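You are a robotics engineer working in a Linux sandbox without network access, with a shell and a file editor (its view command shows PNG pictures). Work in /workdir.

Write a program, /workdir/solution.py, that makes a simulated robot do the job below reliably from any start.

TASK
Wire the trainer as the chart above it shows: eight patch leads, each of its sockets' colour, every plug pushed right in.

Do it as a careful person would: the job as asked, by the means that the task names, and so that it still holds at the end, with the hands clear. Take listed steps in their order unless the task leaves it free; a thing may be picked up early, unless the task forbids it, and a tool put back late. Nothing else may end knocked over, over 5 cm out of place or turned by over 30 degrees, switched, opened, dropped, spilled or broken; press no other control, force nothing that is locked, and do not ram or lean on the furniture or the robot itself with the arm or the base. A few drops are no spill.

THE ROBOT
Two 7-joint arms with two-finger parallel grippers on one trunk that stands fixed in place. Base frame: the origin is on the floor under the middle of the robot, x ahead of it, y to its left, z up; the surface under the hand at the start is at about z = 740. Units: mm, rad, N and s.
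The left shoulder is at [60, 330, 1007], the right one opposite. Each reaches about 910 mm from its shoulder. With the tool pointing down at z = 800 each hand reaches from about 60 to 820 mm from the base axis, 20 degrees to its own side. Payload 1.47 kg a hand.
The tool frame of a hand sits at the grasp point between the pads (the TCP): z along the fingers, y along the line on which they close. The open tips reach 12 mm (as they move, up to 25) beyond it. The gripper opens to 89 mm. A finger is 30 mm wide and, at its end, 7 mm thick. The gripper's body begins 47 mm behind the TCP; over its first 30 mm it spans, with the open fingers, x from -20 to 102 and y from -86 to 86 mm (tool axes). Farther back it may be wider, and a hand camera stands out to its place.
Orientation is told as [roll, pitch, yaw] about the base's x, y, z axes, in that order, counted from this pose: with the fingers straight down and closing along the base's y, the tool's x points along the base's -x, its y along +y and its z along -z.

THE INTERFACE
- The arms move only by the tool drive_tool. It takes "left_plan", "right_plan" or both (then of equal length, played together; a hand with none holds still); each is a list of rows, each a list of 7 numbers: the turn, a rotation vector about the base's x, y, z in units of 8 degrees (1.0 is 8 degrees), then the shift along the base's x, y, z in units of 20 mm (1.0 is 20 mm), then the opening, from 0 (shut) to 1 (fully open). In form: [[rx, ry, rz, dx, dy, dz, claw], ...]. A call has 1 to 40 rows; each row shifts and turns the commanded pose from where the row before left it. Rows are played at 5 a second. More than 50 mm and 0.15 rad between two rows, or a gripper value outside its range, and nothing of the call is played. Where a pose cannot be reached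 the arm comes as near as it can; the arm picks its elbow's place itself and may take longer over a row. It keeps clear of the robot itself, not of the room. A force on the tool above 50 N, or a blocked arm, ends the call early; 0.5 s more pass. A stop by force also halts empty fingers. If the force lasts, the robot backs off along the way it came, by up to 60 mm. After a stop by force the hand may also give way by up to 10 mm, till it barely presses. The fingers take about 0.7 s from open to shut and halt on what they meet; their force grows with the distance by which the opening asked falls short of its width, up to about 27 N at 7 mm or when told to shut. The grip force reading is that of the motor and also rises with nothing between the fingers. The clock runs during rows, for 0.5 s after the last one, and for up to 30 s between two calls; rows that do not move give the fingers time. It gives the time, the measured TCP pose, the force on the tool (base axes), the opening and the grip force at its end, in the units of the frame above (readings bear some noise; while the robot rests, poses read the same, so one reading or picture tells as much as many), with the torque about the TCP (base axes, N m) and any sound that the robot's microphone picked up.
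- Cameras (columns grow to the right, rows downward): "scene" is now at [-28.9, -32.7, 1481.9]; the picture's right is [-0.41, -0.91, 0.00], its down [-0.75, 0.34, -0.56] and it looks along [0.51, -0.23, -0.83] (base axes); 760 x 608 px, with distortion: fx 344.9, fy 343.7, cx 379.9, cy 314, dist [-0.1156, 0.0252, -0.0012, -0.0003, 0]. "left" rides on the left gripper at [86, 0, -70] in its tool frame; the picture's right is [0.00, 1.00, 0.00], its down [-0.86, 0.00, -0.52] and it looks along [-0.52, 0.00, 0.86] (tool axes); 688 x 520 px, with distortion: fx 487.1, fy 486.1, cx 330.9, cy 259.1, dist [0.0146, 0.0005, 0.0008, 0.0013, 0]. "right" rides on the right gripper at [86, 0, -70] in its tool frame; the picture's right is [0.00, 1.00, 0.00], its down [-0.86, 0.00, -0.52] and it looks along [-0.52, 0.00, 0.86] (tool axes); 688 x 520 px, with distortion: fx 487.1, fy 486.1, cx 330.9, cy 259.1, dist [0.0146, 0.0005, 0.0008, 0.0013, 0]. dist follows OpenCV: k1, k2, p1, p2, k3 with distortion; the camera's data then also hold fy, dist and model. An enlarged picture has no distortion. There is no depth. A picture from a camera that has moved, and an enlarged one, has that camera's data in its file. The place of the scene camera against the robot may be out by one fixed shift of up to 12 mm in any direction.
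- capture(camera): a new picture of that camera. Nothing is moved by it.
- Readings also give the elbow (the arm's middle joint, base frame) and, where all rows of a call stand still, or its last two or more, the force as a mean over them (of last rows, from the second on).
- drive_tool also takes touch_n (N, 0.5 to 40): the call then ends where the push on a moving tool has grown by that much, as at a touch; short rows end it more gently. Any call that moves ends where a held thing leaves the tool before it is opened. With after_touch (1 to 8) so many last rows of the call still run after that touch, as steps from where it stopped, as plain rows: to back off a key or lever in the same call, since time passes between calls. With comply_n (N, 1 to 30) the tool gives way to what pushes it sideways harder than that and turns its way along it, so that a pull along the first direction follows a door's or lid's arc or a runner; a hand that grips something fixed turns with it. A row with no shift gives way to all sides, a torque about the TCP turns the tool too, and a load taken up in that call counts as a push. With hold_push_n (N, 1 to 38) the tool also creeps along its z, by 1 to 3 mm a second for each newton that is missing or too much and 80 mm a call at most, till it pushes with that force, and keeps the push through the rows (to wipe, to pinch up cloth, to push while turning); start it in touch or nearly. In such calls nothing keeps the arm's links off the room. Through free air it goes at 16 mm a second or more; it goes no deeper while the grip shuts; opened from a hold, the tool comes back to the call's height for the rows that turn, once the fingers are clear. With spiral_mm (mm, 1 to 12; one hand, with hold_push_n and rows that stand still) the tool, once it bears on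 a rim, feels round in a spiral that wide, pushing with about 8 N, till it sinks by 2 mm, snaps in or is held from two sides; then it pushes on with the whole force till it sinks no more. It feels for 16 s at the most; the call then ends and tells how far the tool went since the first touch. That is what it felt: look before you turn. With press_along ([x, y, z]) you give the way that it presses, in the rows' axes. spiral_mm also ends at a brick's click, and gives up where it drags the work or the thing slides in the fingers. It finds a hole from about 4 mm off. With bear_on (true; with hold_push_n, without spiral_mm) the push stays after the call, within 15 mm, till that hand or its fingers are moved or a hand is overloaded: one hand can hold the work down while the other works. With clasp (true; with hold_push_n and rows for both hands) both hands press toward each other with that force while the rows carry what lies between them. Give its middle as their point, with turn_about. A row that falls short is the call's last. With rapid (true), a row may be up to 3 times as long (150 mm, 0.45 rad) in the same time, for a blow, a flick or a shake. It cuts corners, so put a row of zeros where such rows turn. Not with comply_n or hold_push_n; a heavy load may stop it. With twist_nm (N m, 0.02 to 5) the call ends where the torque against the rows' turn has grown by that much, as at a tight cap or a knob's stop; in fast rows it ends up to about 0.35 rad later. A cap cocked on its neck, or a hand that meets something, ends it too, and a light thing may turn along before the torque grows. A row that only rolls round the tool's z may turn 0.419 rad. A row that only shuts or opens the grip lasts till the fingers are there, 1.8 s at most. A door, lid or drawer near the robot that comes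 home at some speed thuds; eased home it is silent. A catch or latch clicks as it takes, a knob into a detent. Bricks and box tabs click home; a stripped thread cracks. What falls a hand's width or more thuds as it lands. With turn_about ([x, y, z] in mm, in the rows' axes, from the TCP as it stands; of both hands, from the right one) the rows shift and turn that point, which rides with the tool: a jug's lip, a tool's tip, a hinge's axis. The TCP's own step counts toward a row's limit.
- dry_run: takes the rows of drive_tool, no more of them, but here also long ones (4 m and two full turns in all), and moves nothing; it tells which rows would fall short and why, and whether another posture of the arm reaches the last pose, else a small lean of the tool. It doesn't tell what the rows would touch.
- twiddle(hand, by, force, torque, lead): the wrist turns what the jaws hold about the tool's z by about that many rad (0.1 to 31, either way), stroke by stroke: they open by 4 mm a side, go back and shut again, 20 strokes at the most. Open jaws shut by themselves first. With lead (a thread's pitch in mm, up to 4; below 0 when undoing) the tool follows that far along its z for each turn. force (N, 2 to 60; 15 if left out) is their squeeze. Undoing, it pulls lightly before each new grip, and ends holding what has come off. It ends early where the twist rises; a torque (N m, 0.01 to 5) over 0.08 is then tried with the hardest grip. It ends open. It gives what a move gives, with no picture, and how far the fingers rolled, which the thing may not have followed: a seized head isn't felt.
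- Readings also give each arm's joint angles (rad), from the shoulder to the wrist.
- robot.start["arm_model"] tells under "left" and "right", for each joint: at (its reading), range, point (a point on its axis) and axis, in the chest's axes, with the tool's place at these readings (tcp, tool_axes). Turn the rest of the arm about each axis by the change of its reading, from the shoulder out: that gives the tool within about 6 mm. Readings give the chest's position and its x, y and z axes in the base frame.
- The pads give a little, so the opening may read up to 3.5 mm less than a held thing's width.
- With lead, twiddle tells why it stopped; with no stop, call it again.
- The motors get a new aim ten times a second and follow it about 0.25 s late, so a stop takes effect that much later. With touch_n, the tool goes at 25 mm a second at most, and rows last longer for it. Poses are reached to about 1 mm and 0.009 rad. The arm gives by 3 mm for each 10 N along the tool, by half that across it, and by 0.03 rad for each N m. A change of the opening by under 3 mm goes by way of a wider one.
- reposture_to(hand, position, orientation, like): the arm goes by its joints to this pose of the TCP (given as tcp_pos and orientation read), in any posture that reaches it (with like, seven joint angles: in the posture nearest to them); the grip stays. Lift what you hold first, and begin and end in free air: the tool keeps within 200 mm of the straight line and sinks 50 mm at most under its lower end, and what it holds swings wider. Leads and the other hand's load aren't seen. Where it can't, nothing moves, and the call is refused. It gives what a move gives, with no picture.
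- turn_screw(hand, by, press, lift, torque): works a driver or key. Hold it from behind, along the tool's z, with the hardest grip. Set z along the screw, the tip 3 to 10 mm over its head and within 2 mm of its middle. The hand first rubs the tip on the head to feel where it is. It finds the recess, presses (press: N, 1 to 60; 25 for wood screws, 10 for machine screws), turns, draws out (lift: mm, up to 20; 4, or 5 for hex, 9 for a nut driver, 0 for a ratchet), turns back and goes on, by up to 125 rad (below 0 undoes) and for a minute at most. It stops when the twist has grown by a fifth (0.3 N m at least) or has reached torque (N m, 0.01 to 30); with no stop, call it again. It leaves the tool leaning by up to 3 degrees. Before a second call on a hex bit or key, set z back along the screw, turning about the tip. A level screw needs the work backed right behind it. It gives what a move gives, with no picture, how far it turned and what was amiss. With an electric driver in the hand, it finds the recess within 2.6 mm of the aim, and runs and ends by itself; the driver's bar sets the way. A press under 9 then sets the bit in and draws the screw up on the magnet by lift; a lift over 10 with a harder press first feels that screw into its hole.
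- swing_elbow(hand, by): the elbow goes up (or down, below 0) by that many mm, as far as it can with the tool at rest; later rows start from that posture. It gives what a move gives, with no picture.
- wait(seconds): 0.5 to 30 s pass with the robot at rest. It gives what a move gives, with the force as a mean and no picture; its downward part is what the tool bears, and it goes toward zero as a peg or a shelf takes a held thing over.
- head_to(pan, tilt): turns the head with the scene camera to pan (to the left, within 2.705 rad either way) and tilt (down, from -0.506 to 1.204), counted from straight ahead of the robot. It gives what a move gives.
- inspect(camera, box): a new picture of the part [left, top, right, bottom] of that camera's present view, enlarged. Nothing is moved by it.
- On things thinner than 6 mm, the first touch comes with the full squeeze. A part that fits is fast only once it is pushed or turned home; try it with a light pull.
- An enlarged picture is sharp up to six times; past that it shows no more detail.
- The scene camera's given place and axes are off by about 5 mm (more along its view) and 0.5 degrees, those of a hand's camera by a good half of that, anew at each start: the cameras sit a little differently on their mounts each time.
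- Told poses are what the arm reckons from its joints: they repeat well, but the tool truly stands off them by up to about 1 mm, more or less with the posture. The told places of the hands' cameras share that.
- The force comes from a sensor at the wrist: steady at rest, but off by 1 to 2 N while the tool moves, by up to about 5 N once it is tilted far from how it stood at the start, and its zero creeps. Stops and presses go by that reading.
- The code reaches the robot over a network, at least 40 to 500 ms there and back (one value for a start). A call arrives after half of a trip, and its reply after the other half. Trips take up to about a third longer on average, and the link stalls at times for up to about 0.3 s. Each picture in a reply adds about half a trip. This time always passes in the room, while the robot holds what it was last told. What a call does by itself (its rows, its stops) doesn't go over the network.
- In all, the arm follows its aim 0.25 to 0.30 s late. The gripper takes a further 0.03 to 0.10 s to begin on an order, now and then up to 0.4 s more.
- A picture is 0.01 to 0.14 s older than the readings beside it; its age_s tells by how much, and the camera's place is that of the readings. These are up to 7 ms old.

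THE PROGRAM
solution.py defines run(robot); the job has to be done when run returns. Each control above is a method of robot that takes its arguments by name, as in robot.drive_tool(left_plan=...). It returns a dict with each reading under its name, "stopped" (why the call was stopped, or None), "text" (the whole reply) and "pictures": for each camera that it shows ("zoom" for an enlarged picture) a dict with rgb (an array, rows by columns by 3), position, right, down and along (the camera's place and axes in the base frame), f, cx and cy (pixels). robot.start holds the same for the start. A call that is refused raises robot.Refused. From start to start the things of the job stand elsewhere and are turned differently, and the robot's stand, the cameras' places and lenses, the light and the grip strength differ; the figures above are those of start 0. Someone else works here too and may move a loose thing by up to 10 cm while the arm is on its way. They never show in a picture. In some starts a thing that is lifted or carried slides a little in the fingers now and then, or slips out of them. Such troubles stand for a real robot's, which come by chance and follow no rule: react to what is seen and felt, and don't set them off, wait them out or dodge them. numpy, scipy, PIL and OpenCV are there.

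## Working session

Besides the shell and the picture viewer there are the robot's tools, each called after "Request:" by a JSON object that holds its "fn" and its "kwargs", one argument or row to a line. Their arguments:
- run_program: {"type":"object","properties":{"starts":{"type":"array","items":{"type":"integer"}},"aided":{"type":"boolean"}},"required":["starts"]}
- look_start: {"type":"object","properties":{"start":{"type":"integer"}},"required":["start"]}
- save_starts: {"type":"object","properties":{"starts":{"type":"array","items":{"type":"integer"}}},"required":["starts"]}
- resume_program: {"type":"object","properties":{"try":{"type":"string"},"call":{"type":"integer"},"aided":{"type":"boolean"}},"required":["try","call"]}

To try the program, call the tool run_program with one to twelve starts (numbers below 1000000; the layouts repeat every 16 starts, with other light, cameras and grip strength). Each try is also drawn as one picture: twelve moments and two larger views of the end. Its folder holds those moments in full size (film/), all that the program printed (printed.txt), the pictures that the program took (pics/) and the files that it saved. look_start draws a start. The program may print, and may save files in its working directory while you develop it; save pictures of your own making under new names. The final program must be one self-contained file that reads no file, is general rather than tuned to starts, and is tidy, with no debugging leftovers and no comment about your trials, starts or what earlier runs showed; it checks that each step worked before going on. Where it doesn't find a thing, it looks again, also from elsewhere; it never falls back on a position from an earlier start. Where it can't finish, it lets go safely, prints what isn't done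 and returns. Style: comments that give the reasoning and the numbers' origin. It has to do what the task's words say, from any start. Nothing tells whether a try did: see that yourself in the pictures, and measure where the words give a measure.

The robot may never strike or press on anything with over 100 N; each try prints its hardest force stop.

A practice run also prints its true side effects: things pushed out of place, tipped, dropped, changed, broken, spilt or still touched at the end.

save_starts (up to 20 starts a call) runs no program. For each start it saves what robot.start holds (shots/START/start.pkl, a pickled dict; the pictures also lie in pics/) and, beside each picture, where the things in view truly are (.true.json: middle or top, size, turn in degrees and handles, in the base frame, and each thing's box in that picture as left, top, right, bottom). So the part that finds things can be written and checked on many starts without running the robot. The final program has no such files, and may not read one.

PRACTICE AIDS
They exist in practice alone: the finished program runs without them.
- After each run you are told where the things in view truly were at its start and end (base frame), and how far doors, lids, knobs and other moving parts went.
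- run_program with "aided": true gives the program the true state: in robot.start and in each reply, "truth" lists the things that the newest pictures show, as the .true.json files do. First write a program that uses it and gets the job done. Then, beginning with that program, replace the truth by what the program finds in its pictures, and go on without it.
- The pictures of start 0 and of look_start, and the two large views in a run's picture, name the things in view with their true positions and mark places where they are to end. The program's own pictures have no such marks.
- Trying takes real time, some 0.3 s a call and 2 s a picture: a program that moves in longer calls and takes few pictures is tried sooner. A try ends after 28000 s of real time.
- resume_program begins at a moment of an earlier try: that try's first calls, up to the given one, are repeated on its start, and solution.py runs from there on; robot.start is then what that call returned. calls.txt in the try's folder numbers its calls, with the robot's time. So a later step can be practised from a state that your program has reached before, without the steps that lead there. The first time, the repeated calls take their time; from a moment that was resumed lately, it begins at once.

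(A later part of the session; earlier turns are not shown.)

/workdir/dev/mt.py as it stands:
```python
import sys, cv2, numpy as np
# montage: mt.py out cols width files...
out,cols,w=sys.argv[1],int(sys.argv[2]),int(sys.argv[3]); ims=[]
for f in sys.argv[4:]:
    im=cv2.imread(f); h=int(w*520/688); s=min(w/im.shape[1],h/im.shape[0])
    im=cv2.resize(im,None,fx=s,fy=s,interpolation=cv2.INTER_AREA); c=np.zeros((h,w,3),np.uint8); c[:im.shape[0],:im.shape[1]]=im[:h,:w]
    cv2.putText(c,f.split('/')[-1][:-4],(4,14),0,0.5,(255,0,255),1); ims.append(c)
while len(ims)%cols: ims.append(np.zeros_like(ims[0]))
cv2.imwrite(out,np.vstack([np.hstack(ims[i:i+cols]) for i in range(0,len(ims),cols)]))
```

Request:
{"fn": "run_program", "kwargs": {
  "starts": [72,73,74,75,76,77,78,79,80,81,82,83]
}}

```text
start 72: the program ran to its end; ended at 1136 s after 591 calls; force stops 0; side effects: none; picture: runs/024_start72/film.png
truly, at the start (base frame, mm): red patch lead middle [402.0, 340.0, 743.0]; red plug middle [402.0, 238.0, 746.0], turned 10.0 degrees; red plug middle [439.0, 245.0, 746.0], turned 10.0 degrees; blue patch lead middle [602.0, 492.0, 743.0]; blue plug middle [639.0, 397.0, 746.0], turned 32.0 degrees; blue plug middle [671.0, 418.0, 746.0], turned 32.0 degrees; yellow patch lead middle [495.0, 366.0, 743.0]; yellow plug middle [490.0, 265.0, 746.0], turned 8.0 degrees; yellow plug middle [528.0, 270.0, 746.0], turned 8.0 degrees; yellow patch lead middle [570.0, -254.0, 743.0]; yellow plug middle [557.0, -154.0, 746.0], turned -4.0 degrees; yellow plug middle [595.0, -156.0, 746.0], turned -4.0 degrees; yellow patch lead middle [533.0, 454.0, 743.0]; yellow plug middle [536.0, 353.0, 746.0], turned 13.0 degrees; yellow plug middle [573.0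, 361.0, 746.0], turned 13.0 degrees; green patch lead middle [492.0, -252.0, 743.0]
truly, at the end (base frame, mm): red patch lead middle [519.0, 248.0, 868.0]; red plug middle [628.0, 257.0, 868.0], turned -44.0 degrees; red plug middle [568.0, 215.0, 808.0], turned 98.0 degrees; blue patch lead middle [534.0, 212.0, 886.0]; blue plug middle [568.0, 257.0, 807.0], turned 98.0 degrees; blue plug middle [628.0, 215.0, 868.0], turned 97.0 degrees; yellow patch lead middle [519.0, 155.0, 884.0]; yellow plug middle [568.0, 131.0, 808.0], turned 98.0 degrees; yellow plug middle [628.0, 173.0, 867.0], turned -46.0 degrees; yellow patch lead middle [569.0, 90.0, 851.0]; yellow plug middle [568.0, 47.0, 807.0], turned 114.0 degrees; yellow plug middle [628.0, 131.0, 867.0], turned -24.0 degrees; yellow patch lead middle [531.0, 116.0, 864.0]; yellow plug middle [568.0, 173.0, 807.0], turned 98.0 degrees; yellow plug middle [628.0, 89.0, 867.0], turned 98.0 degrees; green patch lead middle [532.0, 55.0, 878.0]
  93 s  The lower row's socket 4 has its plug.
 176 s  The lower row's socket 5 has its plug.
 258 s  The lower row's socket 6 has its plug.
 304 s  Setback: the free yellow plug couldn't be taken as it lay.
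 358 s  The upper row's socket 4 has its plug.
 427 s  The lower row's socket 7 has its plug.
 477 s  The upper row's socket 6 has its plug.
 543 s  The lower row's socket 8 has its plug.
 597 s  The upper row's socket 7 has its plug.
 647 s  The upper row's socket 8 has its plug.
 710 s  The lower row's socket 3 has its plug.
 758 s  The upper row's socket 5 has its plug.
 842 s  The upper row's socket 3 has its plug.
 906 s  The lower row's socket 2 has its plug.
 981 s  The lower row's socket 1 has its plug.
1015 s  Setback: the free blue plug couldn't be taken as it lay.
1080 s  The upper row's socket 2 has its plug.
1122 s  The upper row's socket 1 has its plug.
1136 s  All eight leads are in.

start 73: the program ran to its end; ended at 1096 s after 578 calls; force stops 0; side effects: none; picture: runs/024_start73/film.png
truly, at the start (base frame, mm): red patch lead middle [522.0, 179.0, 743.0]; red plug middle [482.0, 86.0, 746.0], turned -13.0 degrees; red plug middle [519.0, 77.0, 746.0], turned -13.0 degrees; blue patch lead middle [657.0, 310.0, 743.0]; blue plug middle [640.0, 210.0, 746.0], turned 1.0 degrees; blue plug middle [678.0, 211.0, 746.0], turned 1.0 degrees; yellow patch lead middle [499.0, 304.0, 743.0]; yellow plug middle [482.0, 204.0, 746.0], turned 1.0 degrees; yellow plug middle [520.0, 205.0, 746.0], turned 1.0 degrees; yellow patch lead middle [590.0, -414.0, 743.0]; yellow plug middle [556.0, -318.0, 746.0], turned 8.0 degrees; yellow plug middle [594.0, -313.0, 746.0], turned 8.0 degrees; yellow patch lead middle [580.0, 278.0, 743.0]; yellow plug middle [564.0, 178.0, 746.0], turned 1.0 degrees; yellow plug middle [602.0, 179.0, 746.0], turned 1.0 degrees; green patch lead middle [457.0, -317.0, 743.0]
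truly, at the end (base frame, mm): red patch lead middle [523.0, 83.0, 890.0]; red plug middle [568.0, 65.0, 808.0], turned 98.0 degrees; red plug middle [628.0, 107.0, 867.0], turned 97.0 degrees; blue patch lead middle [521.0, 89.0, 879.0]; blue plug middle [628.0, 65.0, 867.0], turned -44.0 degrees; blue plug middle [568.0, 107.0, 808.0], turned 99.0 degrees; yellow patch lead middle [522.0, -1.0, 888.0]; yellow plug middle [568.0, -19.0, 808.0], turned 98.0 degrees; yellow plug middle [628.0, 23.0, 867.0], turned 98.0 degrees; yellow patch lead middle [550.0, -58.0, 847.0]; yellow plug middle [566.0, -103.0, 809.0], turned 100.0 degrees; yellow plug middle [628.0, -19.0, 867.0], turned -64.0 degrees; yellow patch lead middle [522.0, -26.0, 878.0]; yellow plug middle [628.0, -61.0, 867.0], turned -45.0 degrees; yellow plug middle [568.0, 23.0, 808.0], turned 99.0 degrees; green patch lead middle [525.0, -128.0, 860.0]
  95 s  The lower row's socket 4 has its plug.
 186 s  The lower row's socket 5 has its plug.
 265 s  The lower row's socket 6 has its plug.
 312 s  The upper row's socket 4 has its plug.
 373 s  The lower row's socket 7 has its plug.
 422 s  The upper row's socket 6 has its plug.
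 460 s  Setback: a lead had to be moved first.
 527 s  The lower row's socket 8 has its plug.
 575 s  The upper row's socket 7 has its plug.
 646 s  The upper row's socket 8 has its plug.
 719 s  The lower row's socket 3 has its plug.
 771 s  The upper row's socket 5 has its plug.
 814 s  The upper row's socket 3 has its plug.
 880 s  The lower row's socket 2 has its plug.
 972 s  The lower row's socket 1 has its plug.
1020 s  The upper row's socket 2 has its plug.
1063 s  The upper row's socket 1 has its plug.
1096 s  All eight leads are in.

start 74: the program ran to its end; ended at 1057 s after 564 calls; force stops 0; side effects: none; picture: runs/024_start74/film.png
truly, at the start (base frame, mm): red patch lead middle [510.0, 508.0, 743.0]; red plug middle [476.0, 413.0, 746.0], turned -9.0 degrees; red plug middle [513.0, 407.0, 746.0], turned -9.0 degrees; blue patch lead middle [714.0, 634.0, 743.0]; blue plug middle [642.0, 562.0, 746.0], turned -34.0 degrees; blue plug middle [673.0, 541.0, 746.0], turned -34.0 degrees; yellow patch lead middle [444.0, 593.0, 743.0]; yellow plug middle [428.0, 493.0, 746.0], turned 2.0 degrees; yellow plug middle [465.0, 494.0, 746.0], turned 2.0 degrees; yellow patch lead middle [574.0, -59.0, 743.0]; yellow plug middle [553.0, 40.0, 746.0], turned 1.0 degrees; yellow plug middle [591.0, 40.0, 746.0], turned 1.0 degrees; yellow patch lead middle [560.0, 653.0, 743.0]; yellow plug middle [550.0, 552.0, 746.0], turned 5.0 degrees; yellow plug middle [587.0, 555.0, 746.0], turned 5.0 degrees; green patch lead middle [531.0, -133.0, 743.0]
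truly, at the end (base frame, mm): red patch lead middle [523.0, 375.0, 884.0]; red plug middle [568.0, 365.0, 808.0], turned 98.0 degrees; red plug middle [628.0, 407.0, 868.0], turned 115.0 degrees; blue patch lead middle [529.0, 368.0, 883.0]; blue plug middle [568.0, 407.0, 808.0], turned 99.0 degrees; blue plug middle [628.0, 365.0, 867.0], turned 103.0 degrees; yellow patch lead middle [522.0, 299.0, 885.0]; yellow plug middle [568.0, 281.0, 808.0], turned 99.0 degrees; yellow plug middle [628.0, 323.0, 867.0], turned 102.0 degrees; yellow patch lead middle [534.0, 263.0, 870.0]; yellow plug middle [568.0, 197.0, 808.0], turned 115.0 degrees; yellow plug middle [628.0, 281.0, 867.0], turned -165.0 degrees; yellow patch lead middle [523.0, 276.0, 878.0]; yellow plug middle [628.0, 239.0, 868.0], turned -45.0 degrees; yellow plug middle [568.0, 323.0, 807.0], turned 98.0 degrees; green patch lead middle [533.0, 205.0, 879.0]
  74 s  The lower row's socket 4 has its plug.
 154 s  The lower row's socket 5 has its plug.
 230 s  The lower row's socket 6 has its plug.
 281 s  The upper row's socket 4 has its plug.
 351 s  The lower row's socket 7 has its plug.
 399 s  The upper row's socket 6 has its plug.
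 440 s  Setback: a lead had to be moved first.
 515 s  The lower row's socket 8 has its plug.
 577 s  The upper row's socket 7 has its plug.
 630 s  The upper row's socket 8 has its plug.
 695 s  The lower row's socket 3 has its plug.
 743 s  The upper row's socket 5 has its plug.
 783 s  The upper row's socket 3 has its plug.
 844 s  The lower row's socket 2 has its plug.
 885 s  Setback: a lead had to be moved first.
 948 s  The lower row's socket 1 has its plug.
1003 s  The upper row's socket 2 has its plug.
1044 s  The upper row's socket 1 has its plug.
1057 s  All eight leads are in.

start 75: the program ran to its end; ended at 1263 s after 596 calls; force stops 0; side effects: none; picture: runs/024_start75/film.png
truly, at the start (base frame, mm): red patch lead middle [522.0, 357.0, 747.0]; red plug middle [507.0, 259.0, 746.0], turned 0.0 degrees; red plug middle [545.0, 259.0, 746.0], turned 0.0 degrees; blue patch lead middle [747.0, 490.0, 743.0]; blue plug middle [752.0, 389.0, 746.0], turned 14.0 degrees; blue plug middle [789.0, 398.0, 746.0], turned 14.0 degrees; yellow patch lead middle [415.0, 408.0, 743.0]; yellow plug middle [444.0, 311.0, 746.0], turned 27.0 degrees; yellow plug middle [478.0, 328.0, 746.0], turned 27.0 degrees; yellow patch lead middle [465.0, -141.0, 748.0]; yellow plug middle [490.0, -44.0, 746.0], turned -30.0 degrees; yellow plug middle [523.0, -62.0, 746.0], turned -30.0 degrees; yellow patch lead middle [534.0, 427.0, 743.0]; yellow plug middle [556.0, 328.0, 746.0], turned 23.0 degrees; yellow plug middle [591.0, 343.0, 746.0], turned 23.0 degrees; green patch lead middle [557.0, -207.0, 743.0]
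truly, at the end (base frame, mm): red patch lead middle [571.0, 249.0, 867.0]; red plug middle [678.0, 257.0, 868.0], turned 32.0 degrees; red plug middle [618.0, 215.0, 808.0], turned 98.0 degrees; blue patch lead middle [584.0, 205.0, 875.0]; blue plug middle [618.0, 257.0, 807.0], turned 98.0 degrees; blue plug middle [678.0, 215.0, 868.0], turned 108.0 degrees; yellow patch lead middle [573.0, 140.0, 886.0]; yellow plug middle [618.0, 131.0, 807.0], turned 99.0 degrees; yellow plug middle [678.0, 173.0, 868.0], turned 108.0 degrees; yellow patch lead middle [588.0, 114.0, 871.0]; yellow plug middle [618.0, 47.0, 808.0], turned 115.0 degrees; yellow plug middle [678.0, 131.0, 867.0], turned 99.0 degrees; yellow patch lead middle [578.0, 114.0, 870.0]; yellow plug middle [678.0, 89.0, 868.0], turned 22.0 degrees; yellow plug middle [618.0, 173.0, 808.0], turned 98.0 degrees; green patch lead middle [575.0, 15.0, 862.0]
  96 s  The lower row's socket 4 has its plug.
 193 s  The lower row's socket 5 has its plug.
 277 s  The lower row's socket 6 has its plug.
 349 s  The upper row's socket 4 has its plug.
 429 s  The lower row's socket 7 has its plug.
 486 s  The upper row's socket 6 has its plug.
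 567 s  The lower row's socket 8 has its plug.
 626 s  The upper row's socket 7 has its plug.
 695 s  The upper row's socket 8 has its plug.
 777 s  The lower row's socket 3 has its plug.
 870 s  The upper row's socket 5 has its plug.
 943 s  The upper row's socket 3 has its plug.
1015 s  The lower row's socket 2 has its plug.
1119 s  The lower row's socket 1 has its plug.
1190 s  The upper row's socket 2 has its plug.
1241 s  The upper row's socket 1 has its plug.
1263 s  All eight leads are in.

start 76: the program ran to its end; ended at 1301 s after 595 calls; force stops 0; side effects: none; picture: runs/024_start76/film.png
truly, at the start (base frame, mm): red patch lead middle [555.0, 348.0, 743.0]; red plug middle [535.0, 249.0, 746.0], turned -1.0 degrees; red plug middle [573.0, 249.0, 746.0], turned -1.0 degrees; blue patch lead middle [769.0, 314.0, 743.0]; blue plug middle [805.0, 220.0, 746.0], turned 32.0 degrees; blue plug middle [837.0, 239.0, 746.0], turned 32.0 degrees; yellow patch lead middle [464.0, 285.0, 743.0]; yellow plug middle [434.0, 188.0, 746.0], turned -6.0 degrees; yellow plug middle [472.0, 184.0, 746.0], turned -6.0 degrees; yellow patch lead middle [572.0, -266.0, 745.0]; yellow plug middle [542.0, -170.0, 746.0], turned 3.0 degrees; yellow plug middle [580.0, -168.0, 746.0], turned 3.0 degrees; yellow patch lead middle [625.0, 332.0, 743.0]; yellow plug middle [625.0, 230.0, 746.0], turned 11.0 degrees; yellow plug middle [662.0, 237.0, 746.0], turned 11.0 degrees; green patch lead middle [576.0, -379.0, 743.0]
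truly, at the end (base frame, mm): red patch lead middle [569.0, 146.0, 868.0]; red plug middle [678.0, 157.0, 867.0], turned -36.0 degrees; red plug middle [618.0, 115.0, 807.0], turned 98.0 degrees; blue patch lead middle [603.0, 144.0, 837.0]; blue plug middle [678.0, 115.0, 867.0], turned -77.0 degrees; blue plug middle [618.0, 157.0, 807.0], turned 99.0 degrees; yellow patch lead middle [569.0, 63.0, 870.0]; yellow plug middle [678.0, 73.0, 867.0], turned -36.0 degrees; yellow plug middle [618.0, 31.0, 808.0], turned 99.0 degrees; yellow patch lead middle [588.0, 16.0, 869.0]; yellow plug middle [678.0, 31.0, 867.0], turned 104.0 degrees; yellow patch lead middle [583.0, 5.0, 872.0]; yellow plug middle [618.0, 73.0, 808.0], turned 99.0 degrees; yellow plug middle [678.0, -11.0, 867.0], turned -50.0 degrees; green patch lead middle [586.0, -84.0, 870.0]; green plug middle [678.0, -95.0, 867.0], turned 110.0 degrees
 100 s  The lower row's socket 4 has its plug.
 201 s  The lower row's socket 5 has its plug.
 290 s  The lower row's socket 6 has its plug.
 347 s  The upper row's socket 4 has its plug.
 424 s  The lower row's socket 7 has its plug.
 486 s  The upper row's socket 6 has its plug.
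 566 s  The lower row's socket 8 has its plug.
 633 s  Setback: the free green plug couldn't be taken as it lay.
 686 s  The upper row's socket 7 has its plug.
 751 s  The upper row's socket 8 has its plug.
 844 s  The lower row's socket 3 has its plug.
 944 s  The upper row's socket 5 has its plug.
 995 s  The upper row's socket 3 has its plug.
1067 s  The lower row's socket 2 has its plug.
1162 s  The lower row's socket 1 has its plug.
1238 s  The upper row's socket 2 has its plug.
1287 s  The upper row's socket 1 has its plug.
1300 s  All eight leads are in.

start 77: the program ran to its end; ended at 1107 s after 602 calls; force stops 0; side effects: none; picture: runs/024_start77/film.png
truly, at the start (base frame, mm): red patch lead middle [458.0, 539.0, 745.0]; red plug middle [421.0, 443.0, 746.0], turned -6.0 degrees; red plug middle [459.0, 439.0, 746.0], turned -6.0 degrees; blue patch lead middle [609.0, 690.0, 743.0]; blue plug middle [600.0, 589.0, 746.0], turned 5.0 degrees; blue plug middle [637.0, 593.0, 746.0], turned 5.0 degrees; yellow patch lead middle [388.0, 627.0, 743.0]; yellow plug middle [392.0, 526.0, 746.0], turned 13.0 degrees; yellow plug middle [429.0, 535.0, 746.0], turned 13.0 degrees; yellow patch lead middle [445.0, 98.0, 745.0]; yellow plug middle [403.0, 190.0, 746.0], turned 13.0 degrees; yellow plug middle [440.0, 198.0, 746.0], turned 13.0 degrees; yellow patch lead middle [531.0, 620.0, 743.0]; yellow plug middle [517.0, 520.0, 746.0], turned 3.0 degrees; yellow plug middle [554.0, 521.0, 746.0], turned 3.0 degrees; green patch lead middle [522.0, 2.0, 743.0]
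truly, at the end (base frame, mm): red patch lead middle [472.0, 448.0, 867.0]; red plug middle [578.0, 457.0, 868.0], turned -35.0 degrees; red plug middle [518.0, 415.0, 807.0], turned 98.0 degrees; blue patch lead middle [481.0, 410.0, 881.0]; blue plug middle [518.0, 457.0, 808.0], turned 98.0 degrees; blue plug middle [578.0, 415.0, 867.0], turned 98.0 degrees; yellow patch lead middle [481.0, 308.0, 865.0]; yellow plug middle [518.0, 373.0, 808.0], turned 98.0 degrees; yellow plug middle [578.0, 289.0, 868.0], turned 97.0 degrees; yellow patch lead middle [473.0, 299.0, 883.0]; yellow plug middle [578.0, 331.0, 867.0], turned -43.0 degrees; yellow plug middle [518.0, 247.0, 808.0], turned 115.0 degrees; yellow patch lead middle [470.0, 360.0, 874.0]; yellow plug middle [518.0, 331.0, 808.0], turned 98.0 degrees; yellow plug middle [578.0, 373.0, 867.0], turned 98.0 degrees; green patch lead middle [482.0, 250.0, 881.0]
  79 s  The lower row's socket 4 has its plug.
 156 s  The lower row's socket 5 has its plug.
 231 s  The lower row's socket 6 has its plug.
 296 s  The upper row's socket 4 has its plug.
 368 s  The lower row's socket 7 has its plug.
 420 s  The upper row's socket 6 has its plug.
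 467 s  Setback: a lead had to be moved first.
 550 s  The lower row's socket 8 has its plug.
 598 s  The upper row's socket 7 has its plug.
 662 s  The upper row's socket 8 has its plug.
 724 s  The lower row's socket 3 has its plug.
 770 s  The upper row's socket 5 has its plug.
 842 s  The upper row's socket 3 has its plug.
 903 s  The lower row's socket 2 has its plug.
 966 s  The lower row's socket 1 has its plug.
1001 s  Setback: the free blue plug couldn't be taken as it lay.
1051 s  The upper row's socket 2 has its plug.
1091 s  The upper row's socket 1 has its plug.
1107 s  All eight leads are in.

start 78: the program ran to its end; ended at 1196 s after 605 calls; force stops 0; side effects: none; picture: runs/024_start78/film.png
truly, at the start (base frame, mm): red patch lead middle [274.0, 150.0, 743.0]; red plug middle [326.0, 66.0, 746.0], turned 39.0 degrees; red plug middle [355.0, 89.0, 746.0], turned 39.0 degrees; blue patch lead middle [544.0, 298.0, 743.0]; blue plug middle [530.0, 197.0, 746.0], turned 2.0 degrees; blue plug middle [567.0, 199.0, 746.0], turned 2.0 degrees; yellow patch lead middle [289.0, 306.0, 743.0]; yellow plug middle [271.0, 206.0, 746.0], turned 1.0 degrees; yellow plug middle [309.0, 206.0, 746.0], turned 1.0 degrees; yellow patch lead middle [354.0, -367.0, 743.0]; yellow plug middle [333.0, -268.0, 746.0], turned 1.0 degrees; yellow plug middle [371.0, -267.0, 746.0], turned 1.0 degrees; yellow patch lead middle [397.0, 269.0, 743.0]; yellow plug middle [402.0, 168.0, 746.0], turned 14.0 degrees; yellow plug middle [439.0, 177.0, 746.0], turned 14.0 degrees; green patch lead middle [356.0, -443.0, 744.0]
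truly, at the end (base frame, mm): red patch lead middle [397.0, 33.0, 880.0]; red plug middle [478.0, 57.0, 867.0], turned -165.0 degrees; red plug middle [418.0, 15.0, 807.0], turned 76.0 degrees; blue patch lead middle [378.0, 36.0, 879.0]; blue plug middle [478.0, 15.0, 867.0], turned 12.0 degrees; blue plug middle [418.0, 57.0, 807.0], turned 81.0 degrees; yellow patch lead middle [383.0, -91.0, 876.0]; yellow plug middle [478.0, -111.0, 868.0], turned 15.0 degrees; yellow plug middle [418.0, -27.0, 808.0], turned 91.0 degrees; yellow patch lead middle [384.0, -88.0, 867.0]; yellow plug middle [418.0, -153.0, 808.0], turned 114.0 degrees; yellow plug middle [478.0, -69.0, 867.0], turned -165.0 degrees; yellow patch lead middle [375.0, -63.0, 890.0]; yellow plug middle [418.0, -69.0, 807.0], turned 91.0 degrees; yellow plug middle [478.0, -27.0, 867.0], turned 97.0 degrees; green patch lead middle [382.0, -148.0, 879.0]
  99 s  The lower row's socket 4 has its plug.
 185 s  The lower row's socket 5 has its plug.
 272 s  The lower row's socket 6 has its plug.
 338 s  The upper row's socket 4 has its plug.
 405 s  The lower row's socket 7 has its plug.
 464 s  The upper row's socket 6 has its plug.
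 536 s  The lower row's socket 8 has its plug.
 586 s  The upper row's socket 7 has its plug.
 644 s  The upper row's socket 8 has its plug.
 718 s  The lower row's socket 3 has its plug.
 813 s  The upper row's socket 5 has its plug.
 878 s  The upper row's socket 3 has its plug.
 942 s  The lower row's socket 2 has its plug.
 997 s  Setback: a lead had to be moved first.
1084 s  The lower row's socket 1 has its plug.
1130 s  The upper row's socket 2 has its plug.
1179 s  The upper row's socket 1 has its plug.
1196 s  All eight leads are in.

start 79: the program ran to its end; ended at 1244 s after 627 calls; force stops 0; side effects: none; picture: runs/024_start79/film.png
truly, at the start (base frame, mm): red patch lead middle [556.0, 409.0, 743.0]; red plug middle [494.0, 328.0, 746.0], turned -27.0 degrees; red plug middle [528.0, 311.0, 746.0], turned -27.0 degrees; blue patch lead middle [845.0, 514.0, 743.0]; blue plug middle [780.0, 436.0, 746.0], turned -29.0 degrees; blue plug middle [813.0, 417.0, 746.0], turned -30.0 degrees; yellow patch lead middle [501.0, 512.0, 743.0]; yellow plug middle [443.0, 429.0, 746.0], turned -24.0 degrees; yellow plug middle [477.0, 413.0, 746.0], turned -24.0 degrees; yellow patch lead middle [625.0, -190.0, 743.0]; yellow plug middle [606.0, -90.0, 746.0], turned 0.0 degrees; yellow plug middle [644.0, -90.0, 746.0], turned 0.0 degrees; yellow patch lead middle [714.0, 486.0, 743.0]; yellow plug middle [690.0, 388.0, 746.0], turned -3.0 degrees; yellow plug middle [728.0, 386.0, 746.0], turned -3.0 degrees; green patch lead middle [546.0, -224.0, 743.0]
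truly, at the end (base frame, mm): red patch lead middle [570.0, 295.0, 867.0]; red plug middle [678.0, 307.0, 868.0], turned -18.0 degrees; red plug middle [618.0, 265.0, 808.0], turned 98.0 degrees; blue patch lead middle [583.0, 258.0, 877.0]; blue plug middle [618.0, 307.0, 808.0], turned 98.0 degrees; blue plug middle [678.0, 265.0, 868.0], turned 108.0 degrees; yellow patch lead middle [569.0, 214.0, 867.0]; yellow plug middle [678.0, 223.0, 867.0], turned -29.0 degrees; yellow plug middle [618.0, 181.0, 807.0], turned 98.0 degrees; yellow patch lead middle [597.0, 146.0, 859.0]; yellow plug middle [618.0, 97.0, 808.0], turned 113.0 degrees; yellow plug middle [678.0, 181.0, 867.0], turned 99.0 degrees; yellow patch lead middle [580.0, 159.0, 879.0]; yellow plug middle [618.0, 223.0, 807.0], turned 98.0 degrees; yellow plug middle [678.0, 139.0, 867.0], turned -40.0 degrees; green patch lead middle [584.0, 105.0, 879.0]
  92 s  The lower row's socket 4 has its plug.
 168 s  The lower row's socket 5 has its plug.
 280 s  The lower row's socket 6 has its plug.
 350 s  The upper row's socket 4 has its plug.
 422 s  The lower row's socket 7 has its plug.
 474 s  The upper row's socket 6 has its plug.
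 546 s  The lower row's socket 8 has its plug.
 598 s  The upper row's socket 7 has its plug.
 686 s  The upper row's socket 8 has its plug.
 754 s  The lower row's socket 3 has its plug.
 837 s  The upper row's socket 5 has its plug.
 882 s  The upper row's socket 3 has its plug.
 949 s  The lower row's socket 2 has its plug.
1007 s  Setback: a lead had to be moved first.
1091 s  The lower row's socket 1 has its plug.
1128 s  Setback: the free blue plug couldn't be taken as it lay.
1182 s  The upper row's socket 2 has its plug.
1226 s  The upper row's socket 1 has its plug.
1244 s  All eight leads are in.

start 80: the program ran to its end; ended at 1407 s after 695 calls; force stops 0; side effects: none; picture: runs/024_start80/film.png
truly, at the start (base frame, mm): red patch lead middle [367.0, 0.0, 744.0]; red plug middle [345.0, -101.0, 746.0], turned 6.0 degrees; red plug middle [383.0, -97.0, 746.0], turned 6.0 degrees; blue patch lead middle [701.0, 43.0, 743.0]; blue plug middle [629.0, -29.0, 746.0], turned -35.0 degrees; blue plug middle [660.0, -50.0, 746.0], turned -35.0 degrees; yellow patch lead middle [354.0, 91.0, 743.0]; yellow plug middle [341.0, -9.0, 746.0], turned 3.0 degrees; yellow plug middle [378.0, -7.0, 746.0], turned 3.0 degrees; yellow patch lead middle [384.0, -494.0, 743.0]; yellow plug middle [358.0, -397.0, 746.0], turned 4.0 degrees; yellow plug middle [396.0, -394.0, 746.0], turned 4.0 degrees; yellow patch lead middle [515.0, 109.0, 743.0]; yellow plug middle [469.0, 19.0, 746.0], turned -17.0 degrees; yellow plug middle [505.0, 8.0, 746.0], turned -17.0 degrees; green patch lead middle [330.0, -461.0, 748.0]
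truly, at the end (base frame, mm): red patch lead middle [438.0, -127.0, 900.0]; red plug middle [468.0, -135.0, 808.0], turned -81.0 degrees; red plug middle [528.0, -93.0, 868.0], turned 98.0 degrees; blue patch lead middle [433.0, -142.0, 879.0]; blue plug middle [468.0, -93.0, 807.0], turned 99.0 degrees; blue plug middle [528.0, -135.0, 867.0], turned 98.0 degrees; yellow patch lead middle [430.0, -241.0, 874.0]; yellow plug middle [468.0, -177.0, 808.0], turned 91.0 degrees; yellow plug middle [528.0, -261.0, 867.0], turned 44.0 degrees; yellow patch lead middle [432.0, -263.0, 887.0]; yellow plug middle [528.0, -219.0, 867.0], turned -87.0 degrees; yellow plug middle [468.0, -303.0, 807.0], turned 114.0 degrees; yellow patch lead middle [418.0, -196.0, 880.0]; yellow plug middle [528.0, -177.0, 868.0], turned -82.0 degrees; yellow plug middle [468.0, -219.0, 807.0], turned 98.0 degrees; green patch lead middle [436.0, -345.0, 870.0]
 106 s  The lower row's socket 4 has its plug.
 189 s  The lower row's socket 5 has its plug.
 266 s  The lower row's socket 6 has its plug.
 326 s  The upper row's socket 4 has its plug.
 391 s  The lower row's socket 7 has its plug.
 458 s  The upper row's socket 6 has its plug.
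 498 s  Setback: a lead had to be moved first.
 566 s  The lower row's socket 8 has its plug.
 610 s  The upper row's socket 7 has its plug.
 645 s  Setback: the free green plug couldn't be taken as it lay.
 700 s  The upper row's socket 8 has its plug.
 771 s  The lower row's socket 3 has its plug.
 830 s  The upper row's socket 5 has its plug.
 871 s  Setback: the free yellow plug couldn't be taken as it lay.
 932 s  The upper row's socket 3 has its plug.
 954 s  Setback: the fingers came down on something.
 983 s  Setback: the fingers came down on something.
1032 s  Setback: a lead had to be moved first.
1078 s  Setback: a lead had to be moved first.
1151 s  The lower row's socket 2 has its plug.
1208 s  Setback: a lead had to be moved first.
1290 s  The lower row's socket 1 has its plug.
1339 s  The upper row's socket 2 has its plug.
1383 s  The upper row's socket 1 has its plug.
1407 s  All eight leads are in.

start 81: the program ran to its end; ended at 1151 s after 624 calls; force stops 0; side effects: none; picture: runs/024_start81/film.png
truly, at the start (base frame, mm): red patch lead middle [349.0, 257.0, 746.0]; red plug middle [290.0, 174.0, 746.0], turned -6.0 degrees; red plug middle [328.0, 171.0, 746.0], turned -6.0 degrees; blue patch lead middle [659.0, 348.0, 743.0]; blue plug middle [583.0, 281.0, 746.0], turned -38.0 degrees; blue plug middle [613.0, 258.0, 746.0], turned -38.0 degrees; yellow patch lead middle [292.0, 348.0, 743.0]; yellow plug middle [290.0, 246.0, 746.0], turned 9.0 degrees; yellow plug middle [327.0, 252.0, 746.0], turned 9.0 degrees; yellow patch lead middle [481.0, -362.0, 743.0]; yellow plug middle [459.0, -263.0, 746.0], turned 1.0 degrees; yellow plug middle [497.0, -262.0, 746.0], turned 1.0 degrees; yellow patch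 lead middle [459.0, 325.0, 743.0]; yellow plug middle [458.0, 223.0, 746.0], turned 10.0 degrees; yellow plug middle [495.0, 230.0, 746.0], turned 10.0 degrees; green patch lead middle [395.0, -300.0, 743.0]
truly, at the end (base frame, mm): red patch lead middle [427.0, 117.0, 888.0]; red plug middle [528.0, 157.0, 867.0], turned 76.0 degrees; red plug middle [468.0, 115.0, 808.0], turned 99.0 degrees; blue patch lead middle [431.0, 110.0, 878.0]; blue plug middle [468.0, 157.0, 808.0], turned 98.0 degrees; blue plug middle [528.0, 115.0, 867.0], turned 91.0 degrees; yellow patch lead middle [424.0, 17.0, 884.0]; yellow plug middle [468.0, 73.0, 808.0], turned 99.0 degrees; yellow plug middle [528.0, -11.0, 867.0], turned -165.0 degrees; yellow patch lead middle [434.0, 13.0, 868.0]; yellow plug middle [468.0, -53.0, 807.0], turned 114.0 degrees; yellow plug middle [528.0, 31.0, 868.0], turned 116.0 degrees; yellow patch lead middle [429.0, 60.0, 836.0]; yellow plug middle [468.0, 31.0, 807.0], turned 98.0 degrees; yellow plug middle [528.0, 73.0, 867.0], turned 98.0 degrees; green patch lead middle [422.0, -81.0, 869.0]
 100 s  The lower row's socket 4 has its plug.
 188 s  The lower row's socket 5 has its plug.
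 263 s  The lower row's socket 6 has its plug.
 312 s  The upper row's socket 4 has its plug.
 374 s  The lower row's socket 7 has its plug.
 439 s  The upper row's socket 6 has its plug.
 500 s  The lower row's socket 8 has its plug.
 556 s  The upper row's socket 7 has its plug.
 602 s  The upper row's socket 8 has its plug.
 671 s  The lower row's socket 3 has its plug.
 752 s  The upper row's socket 5 has its plug.
 796 s  The upper row's socket 3 has its plug.
 855 s  The lower row's socket 2 has its plug.
 904 s  Setback: a lead had to be moved first.
 971 s  The lower row's socket 1 has its plug.
1016 s  The upper row's socket 2 has its plug.
1060 s  Setback: a cord lies across the upper row's socket 1.
1131 s  The upper row's socket 1 has its plug.
1151 s  All eight leads are in.

start 82: the program ran to its end; ended at 2013 s after 842 calls; force stops 0; side effects: none; picture: runs/024_start82/film.png
truly, at the start (base frame, mm): red patch lead middle [355.0, 766.0, 743.0]; red plug middle [329.0, 668.0, 746.0], turned -4.0 degrees; red plug middle [367.0, 665.0, 746.0], turned -4.0 degrees; blue patch lead middle [528.0, 797.0, 743.0]; blue plug middle [531.0, 695.0, 746.0], turned 13.0 degrees; blue plug middle [569.0, 704.0, 746.0], turned 13.0 degrees; yellow patch lead middle [292.0, 680.0, 743.0]; yellow plug middle [243.0, 592.0, 746.0], turned -19.0 degrees; yellow plug middle [279.0, 579.0, 746.0], turned -19.0 degrees; yellow patch lead middle [401.0, 182.0, 747.0]; yellow plug middle [339.0, 263.0, 746.0], turned 11.0 degrees; yellow plug middle [376.0, 270.0, 746.0], turned 11.0 degrees; yellow patch lead middle [464.0, 752.0, 743.0]; yellow plug middle [444.0, 653.0, 746.0], turned -1.0 degrees; yellow plug middle [482.0, 653.0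, 746.0], turned -1.0 degrees; green patch lead middle [424.0, 71.0, 743.0]
truly, at the end (base frame, mm): red patch lead middle [378.0, 549.0, 870.0]; red plug middle [478.0, 557.0, 867.0], turned 136.0 degrees; red plug middle [418.0, 515.0, 807.0], turned -81.0 degrees; blue patch lead middle [381.0, 511.0, 880.0]; blue plug middle [418.0, 557.0, 808.0], turned 98.0 degrees; blue plug middle [478.0, 515.0, 867.0], turned 97.0 degrees; yellow patch lead middle [374.0, 470.0, 857.0]; yellow plug middle [478.0, 473.0, 867.0], turned 15.0 degrees; yellow plug middle [418.0, 431.0, 807.0], turned 86.0 degrees; yellow patch lead middle [423.0, 410.0, 846.0]; yellow plug middle [418.0, 347.0, 808.0], turned 114.0 degrees; yellow plug middle [478.0, 431.0, 868.0], turned -103.0 degrees; yellow patch lead middle [383.0, 409.0, 873.0]; yellow plug middle [418.0, 473.0, 808.0], turned 98.0 degrees; yellow plug middle [478.0, 389.0, 867.0], turned 97.0 degrees; green patch lead middle [401.0, 370.0, 867.0]
 its plug.
 581 s  Setback: a lead had to be moved first.
 663 s  The lower row's socket 8 has its plug.
 746 s  The upper row's socket 7 has its plug.
 794 s  Setback: the free green plug couldn't be taken as it lay.
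 845 s  Setback: the free green plug couldn't be taken as it lay.
 899 s  Setback: the free green plug couldn't be taken as it lay.
 947 s  Setback: the fingers didn't close on the green lead alone.
 994 s  Setback: the fingers didn't close on the green lead alone.
1032 s  Setback: the left hand was stopped: stopped in row 30 (left hand): the force on the tool changed by as much as was asked; the commanded pose now lies on the row's line, as far along as the tool got.
1078 s  Setback: the left hand was stopped: stopped in row 30 (left hand): the force on the tool changed by as much as was asked; the commanded pose now lies on the row's line, as far along as the tool got.
1123 s  Setback: the left hand was stopped: stopped in row 30 (left hand): the force on the tool changed by as much as was asked; the commanded pose now lies on the row's line, as far along as the tool got.
1168 s  Setback: the left hand was stopped: stopped in row 30 (left hand): the force on the tool changed by as much as was asked; the commanded pose now lies on the row's line, as far along as the tool got.
1213 s  Setback: the left hand was stopped: stopped in row 30 (left hand): the force on the tool changed by as much as was asked; the commanded pose now lies on the row's line, as far along as the tool got.
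1258 s  Setback: the left hand was stopped: stopped in row 30 (left hand): the force on the tool changed by as much as was asked; the commanded pose now lies on the row's line, as far along as the tool got.
1304 s  Setback: the left hand was stopped: stopped in row 30 (left hand): the force on the tool changed by as much as was asked; the commanded pose now lies on the row's line, as far along as the tool got.
1408 s  The upper row's socket 8 has its plug.
1484 s  The lower row's socket 3 has its plug.
1538 s  The upper row's socket 5 has its plug.
1588 s  The upper row's socket 3 has its plug.
1640 s  Setback: a lead had to be moved first.
1684 s  Setback: a lead had to be moved first.
1753 s  The lower row's socket 2 has its plug.
1834 s  The lower row's socket 1 has its plug.
1875 s  Setback: the free blue plug couldn't be taken as it lay.
1942 s  The upper row's socket 2 has its plug.
1997 s  The upper row's socket 1 has its plug.
2013 s  All eight leads are in.

start 83: the program ran to its end; ended at 1258 s after 621 calls; force stops 0; side effects: none; picture: runs/024_start83/film.png
truly, at the start (base frame, mm): red patch lead middle [504.0, 397.0, 743.0]; red plug middle [471.0, 301.0, 746.0], turned -9.0 degrees; red plug middle [508.0, 296.0, 746.0], turned -9.0 degrees; blue patch lead middle [732.0, 543.0, 743.0]; blue plug middle [699.0, 447.0, 746.0], turned -8.0 degrees; blue plug middle [736.0, 442.0, 746.0], turned -8.0 degrees; yellow patch lead middle [537.0, 495.0, 744.0]; yellow plug middle [500.0, 401.0, 746.0], turned -14.0 degrees; yellow plug middle [534.0, 395.0, 746.0], turned -10.0 degrees; yellow patch lead middle [511.0, -97.0, 743.0]; yellow plug middle [521.0, 4.0, 746.0], turned -16.0 degrees; yellow plug middle [557.0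, -7.0, 746.0], turned -16.0 degrees; yellow patch lead middle [584.0, 472.0, 743.0]; yellow plug middle [602.0, 373.0, 746.0], turned 19.0 degrees; yellow plug middle [637.0, 386.0, 746.0], turned 22.0 degrees; green patch lead middle [617.0, -169.0, 743.0]
truly, at the end (base frame, mm): red patch lead middle [569.0, 296.0, 868.0]; red plug middle [678.0, 307.0, 867.0], turned -18.0 degrees; red plug middle [618.0, 265.0, 808.0], turned 99.0 degrees; blue patch lead middle [584.0, 255.0, 876.0]; blue plug middle [618.0, 307.0, 808.0], turned 98.0 degrees; blue plug middle [678.0, 265.0, 867.0], turned 108.0 degrees; yellow patch lead middle [585.0, 154.0, 866.0]; yellow plug middle [618.0, 223.0, 808.0], turned 98.0 degrees; yellow plug middle [678.0, 139.0, 868.0], turned 102.0 degrees; yellow patch lead middle [613.0, 156.0, 851.0]; yellow plug middle [618.0, 97.0, 807.0], turned 114.0 degrees; yellow plug middle [678.0, 181.0, 868.0], turned 98.0 degrees; yellow patch lead middle [632.0, 177.0, 890.0]; yellow plug middle [618.0, 181.0, 807.0], turned 97.0 degrees; yellow plug middle [678.0, 223.0, 868.0], turned -147.0 degrees; green patch lead middle [573.0, 69.0, 870.0]
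  95 s  The lower row's socket 4 has its plug.
 179 s  The lower row's socket 5 has its plug.
 275 s  The lower row's socket 6 has its plug.
 362 s  The upper row's socket 4 has its plug.
 428 s  The lower row's socket 7 has its plug.
 477 s  The upper row's socket 6 has its plug.
 521 s  Setback: a lead had to be moved first.
 598 s  The lower row's socket 8 has its plug.
 648 s  The upper row's socket 7 has its plug.
 731 s  The upper row's socket 8 has its plug.
 831 s  The lower row's socket 3 has its plug.
 883 s  The upper row's socket 5 has its plug.
 962 s  The upper row's socket 3 has its plug.
1027 s  The lower row's socket 2 has its plug.
1077 s  Setback: a lead had to be moved first.
1145 s  The lower row's socket 1 has its plug.
1193 s  The upper row's socket 2 has its plug.
1237 s  The upper row's socket 1 has its plug.
1258 s  All eight leads are in.
```

```bash
cd /workdir; ls runs/024_start73 runs/024_start73/film; ls runs/024_start73/pics | wc -l; head -c 1500 runs/024_start73/calls.txt; echo; python dev/mt.py tmp/a.png 4 480 $(for s in 72 73 74 75 76 77 78 79 80 81 82 83; do ls runs/024_start$s/pics/*.png | grep -E "left|right" | tail -1; done)
```

```text
runs/024_start73:
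calls.txt
film
film.png
pics
printed.txt
solution.py

runs/024_start73/film:
00_0s.png
01_40s.png
02_77s.png
03_116s.png
04_189s.png
05_279s.png
06_350s.png
07_485s.png
08_666s.png
09_871s.png
10_982s.png
11_1096s.png
196
1 0.1 s capture
2 0.4 s capture
3 4.7 s reposture_to
4 8.2 s reposture_to
5 10.6 s reposture_to
6 12.2 s drive_tool
7 12.3 s capture
8 13.8 s drive_tool
9 23.4 s reposture_to
10 24.6 s head_to
11 24.7 s capture
12 24.9 s inspect
13 26.8 s reposture_to
14 27.7 s drive_tool
15 27.8 s capture
16 29.1 s drive_tool
17 31.9 s reposture_to
18 33.1 s drive_tool
19 33.2 s capture
20 34.5 s drive_tool
21 40.4 s reposture_to
22 42.1 s reposture_to
23 43.7 s reposture_to
24 45.3 s reposture_to
25 45.4 s capture
26 46.9 s drive_tool
27 50.4 s drive_tool
28 51.9 s drive_tool
29 52.0 s capture
30 53.4 s drive_tool
31 54.6 s drive_tool
32 69.0 s drive_tool
33 73.0 s drive_tool
34 77.5 s drive_tool
35 79.0 s reposture_to
36 80.4 s reposture_to
37 81.9 s drive_tool
38 82.0 s capture
39 83.1 s drive_tool
40 83.2 s capture
41 84.8 s drive_tool
42 87.7 s drive_tool
43 88.7 s drive_tool
44 89.7 s drive_tool
45 90.8 s drive_tool
46 91.8 s drive_tool
47 92.8 s drive_tool
48 94.1 s drive_tool
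49 95.1 s drive_tool
50 96.6 s drive_tool
51 98.0 s drive_tool
52 100.7 s reposture_to
53 104.7 s reposture_to
54 105.9 s drive_tool
55 106.0 s capture
56 107.3 s drive_tool
57 115.8 s reposture_to
58 118.4 s reposture_to
59 120.4 s drive_tool
60 120.5 s capture
61 121.8 s drive_tool
62 131.7 s reposture_to
63 134.5 s reposture_to
64 134.6 s capture
65 136.1 s drive_tool
66 139.5 s drive_tool
67 141.1 s drive_tool
68 141.2 s capture
69 142.6 s drive_tool
70 143.6 s drive_tool
71 158.0 s drive_tool
72 162.6 s dri
```

View /workdir/tmp/a.png

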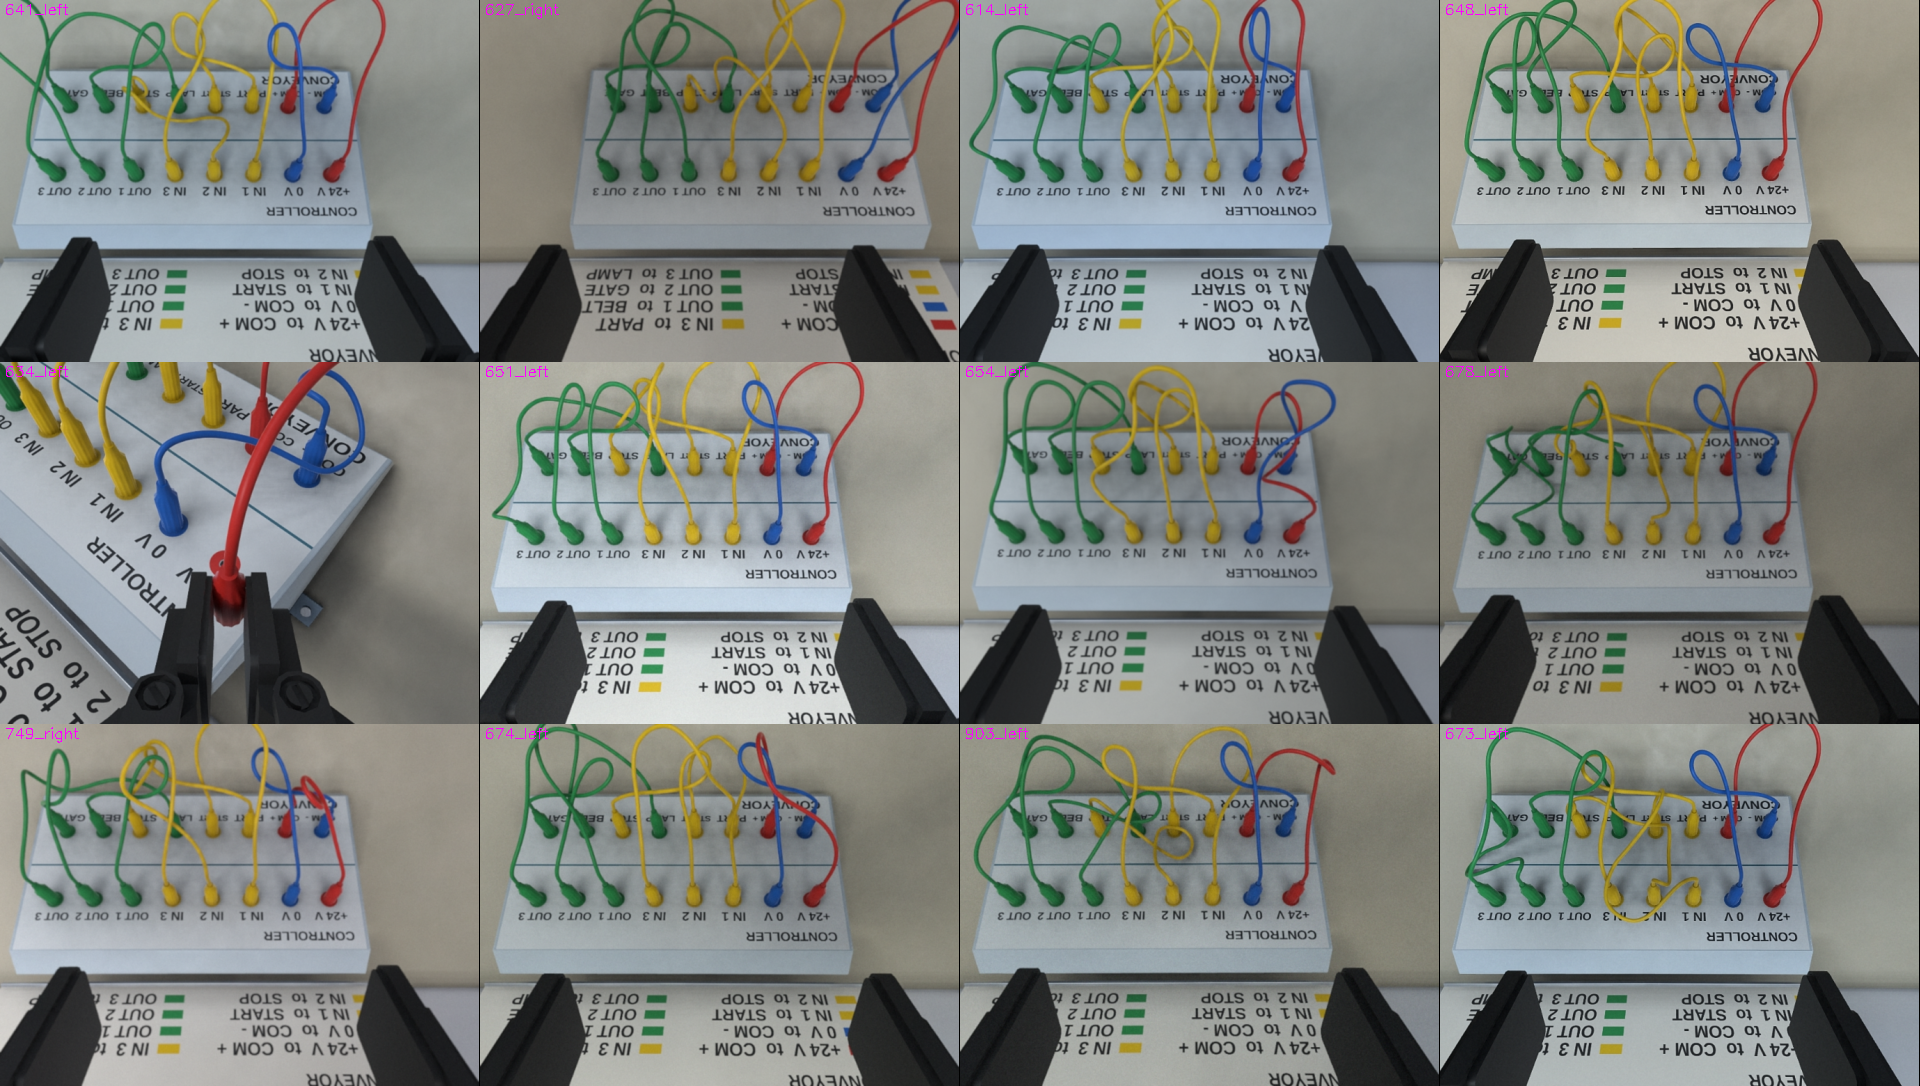

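```bash
cd /workdir; ls runs/024_start76/pics | tail -8; tail -12 runs/024_start76/calls.txt; ls runs/024_start73/pics | grep png | tr '\n' ' '; python dev/mt.py tmp/a.png 2 960 runs/024_start73/film/11_*.png runs/024_start76/film/11_*.png; python -c "
from PIL import Image
for f in ['runs/024_start73/film.png','runs/024_start73/film/11_1096s.png']: print(Image.open(f).size)"
```

```text
623_left.json
623_left.png
627_left.json
627_left.png
630_left.json
630_left.png
634_left.json
634_left.png
575 1279.1 s drive_tool
576 1280.4 s drive_tool
577 1281.6 s drive_tool
578 1282.9 s drive_tool
579 1284.1 s drive_tool
580 1285.4 s drive_tool
581 1286.6 s drive_tool
582 1288.3 s drive_tool
583 1289.9 s drive_tool
584 1296.6 s reposture_to
585 1297.8 s reposture_to
586 1300.5 s reposture_to
000_left.png 000_right.png 000_scene.png 001_left.png 002_right.png 008_right.png 014_scene.png 015_zoom.png 018_left.png 023_left.png 030_left.png 035_left.png 047_left.png 050_left.png 068_left.png 075_right.png 080_right.png 085_right.png 100_right.png 117_right.png 122_right.png 126_right.png 130_right.png 142_right.png 144_right.png 159_right.png 163_right.png 167_right.png 170_right.png 175_right.png 189_right.png 194_right.png 199_right.png 208_right.png 223_right.png 227_right.png 231_right.png 234_right.png 239_right.png 252_right.png 256_right.png 260_right.png 271_right.png 275_right.png 280_right.png 289_right.png 301_right.png 307_right.png 311_right.png 314_right.png 318_right.png 333_right.png 337_right.png 341_right.png 349_right.png 352_right.png 356_right.png 361_right.png 382_left.png 387_left.png 391_left.png 404_left.png 406_left.png 421_left.png 424_left.png 429_left.png 432_left.png 436_left.png 450_left.png 454_left.png 458_left.png 461_left.png 465_left.png 478_left.png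 483_left.png 487_left.png 498_left.png 500_left.png 515_left.png 519_left.png 522_left.png 526_left.png 539_left.png 541_left.png 549_left.png 551_left.png 566_left.png 569_left.png 573_left.png 576_left.png 580_left.png 593_left.png 596_left.png 601_left.png 604_left.png 608_left.png 622_left.png 627_right.png (1280, 1000)
(640, 400)
```

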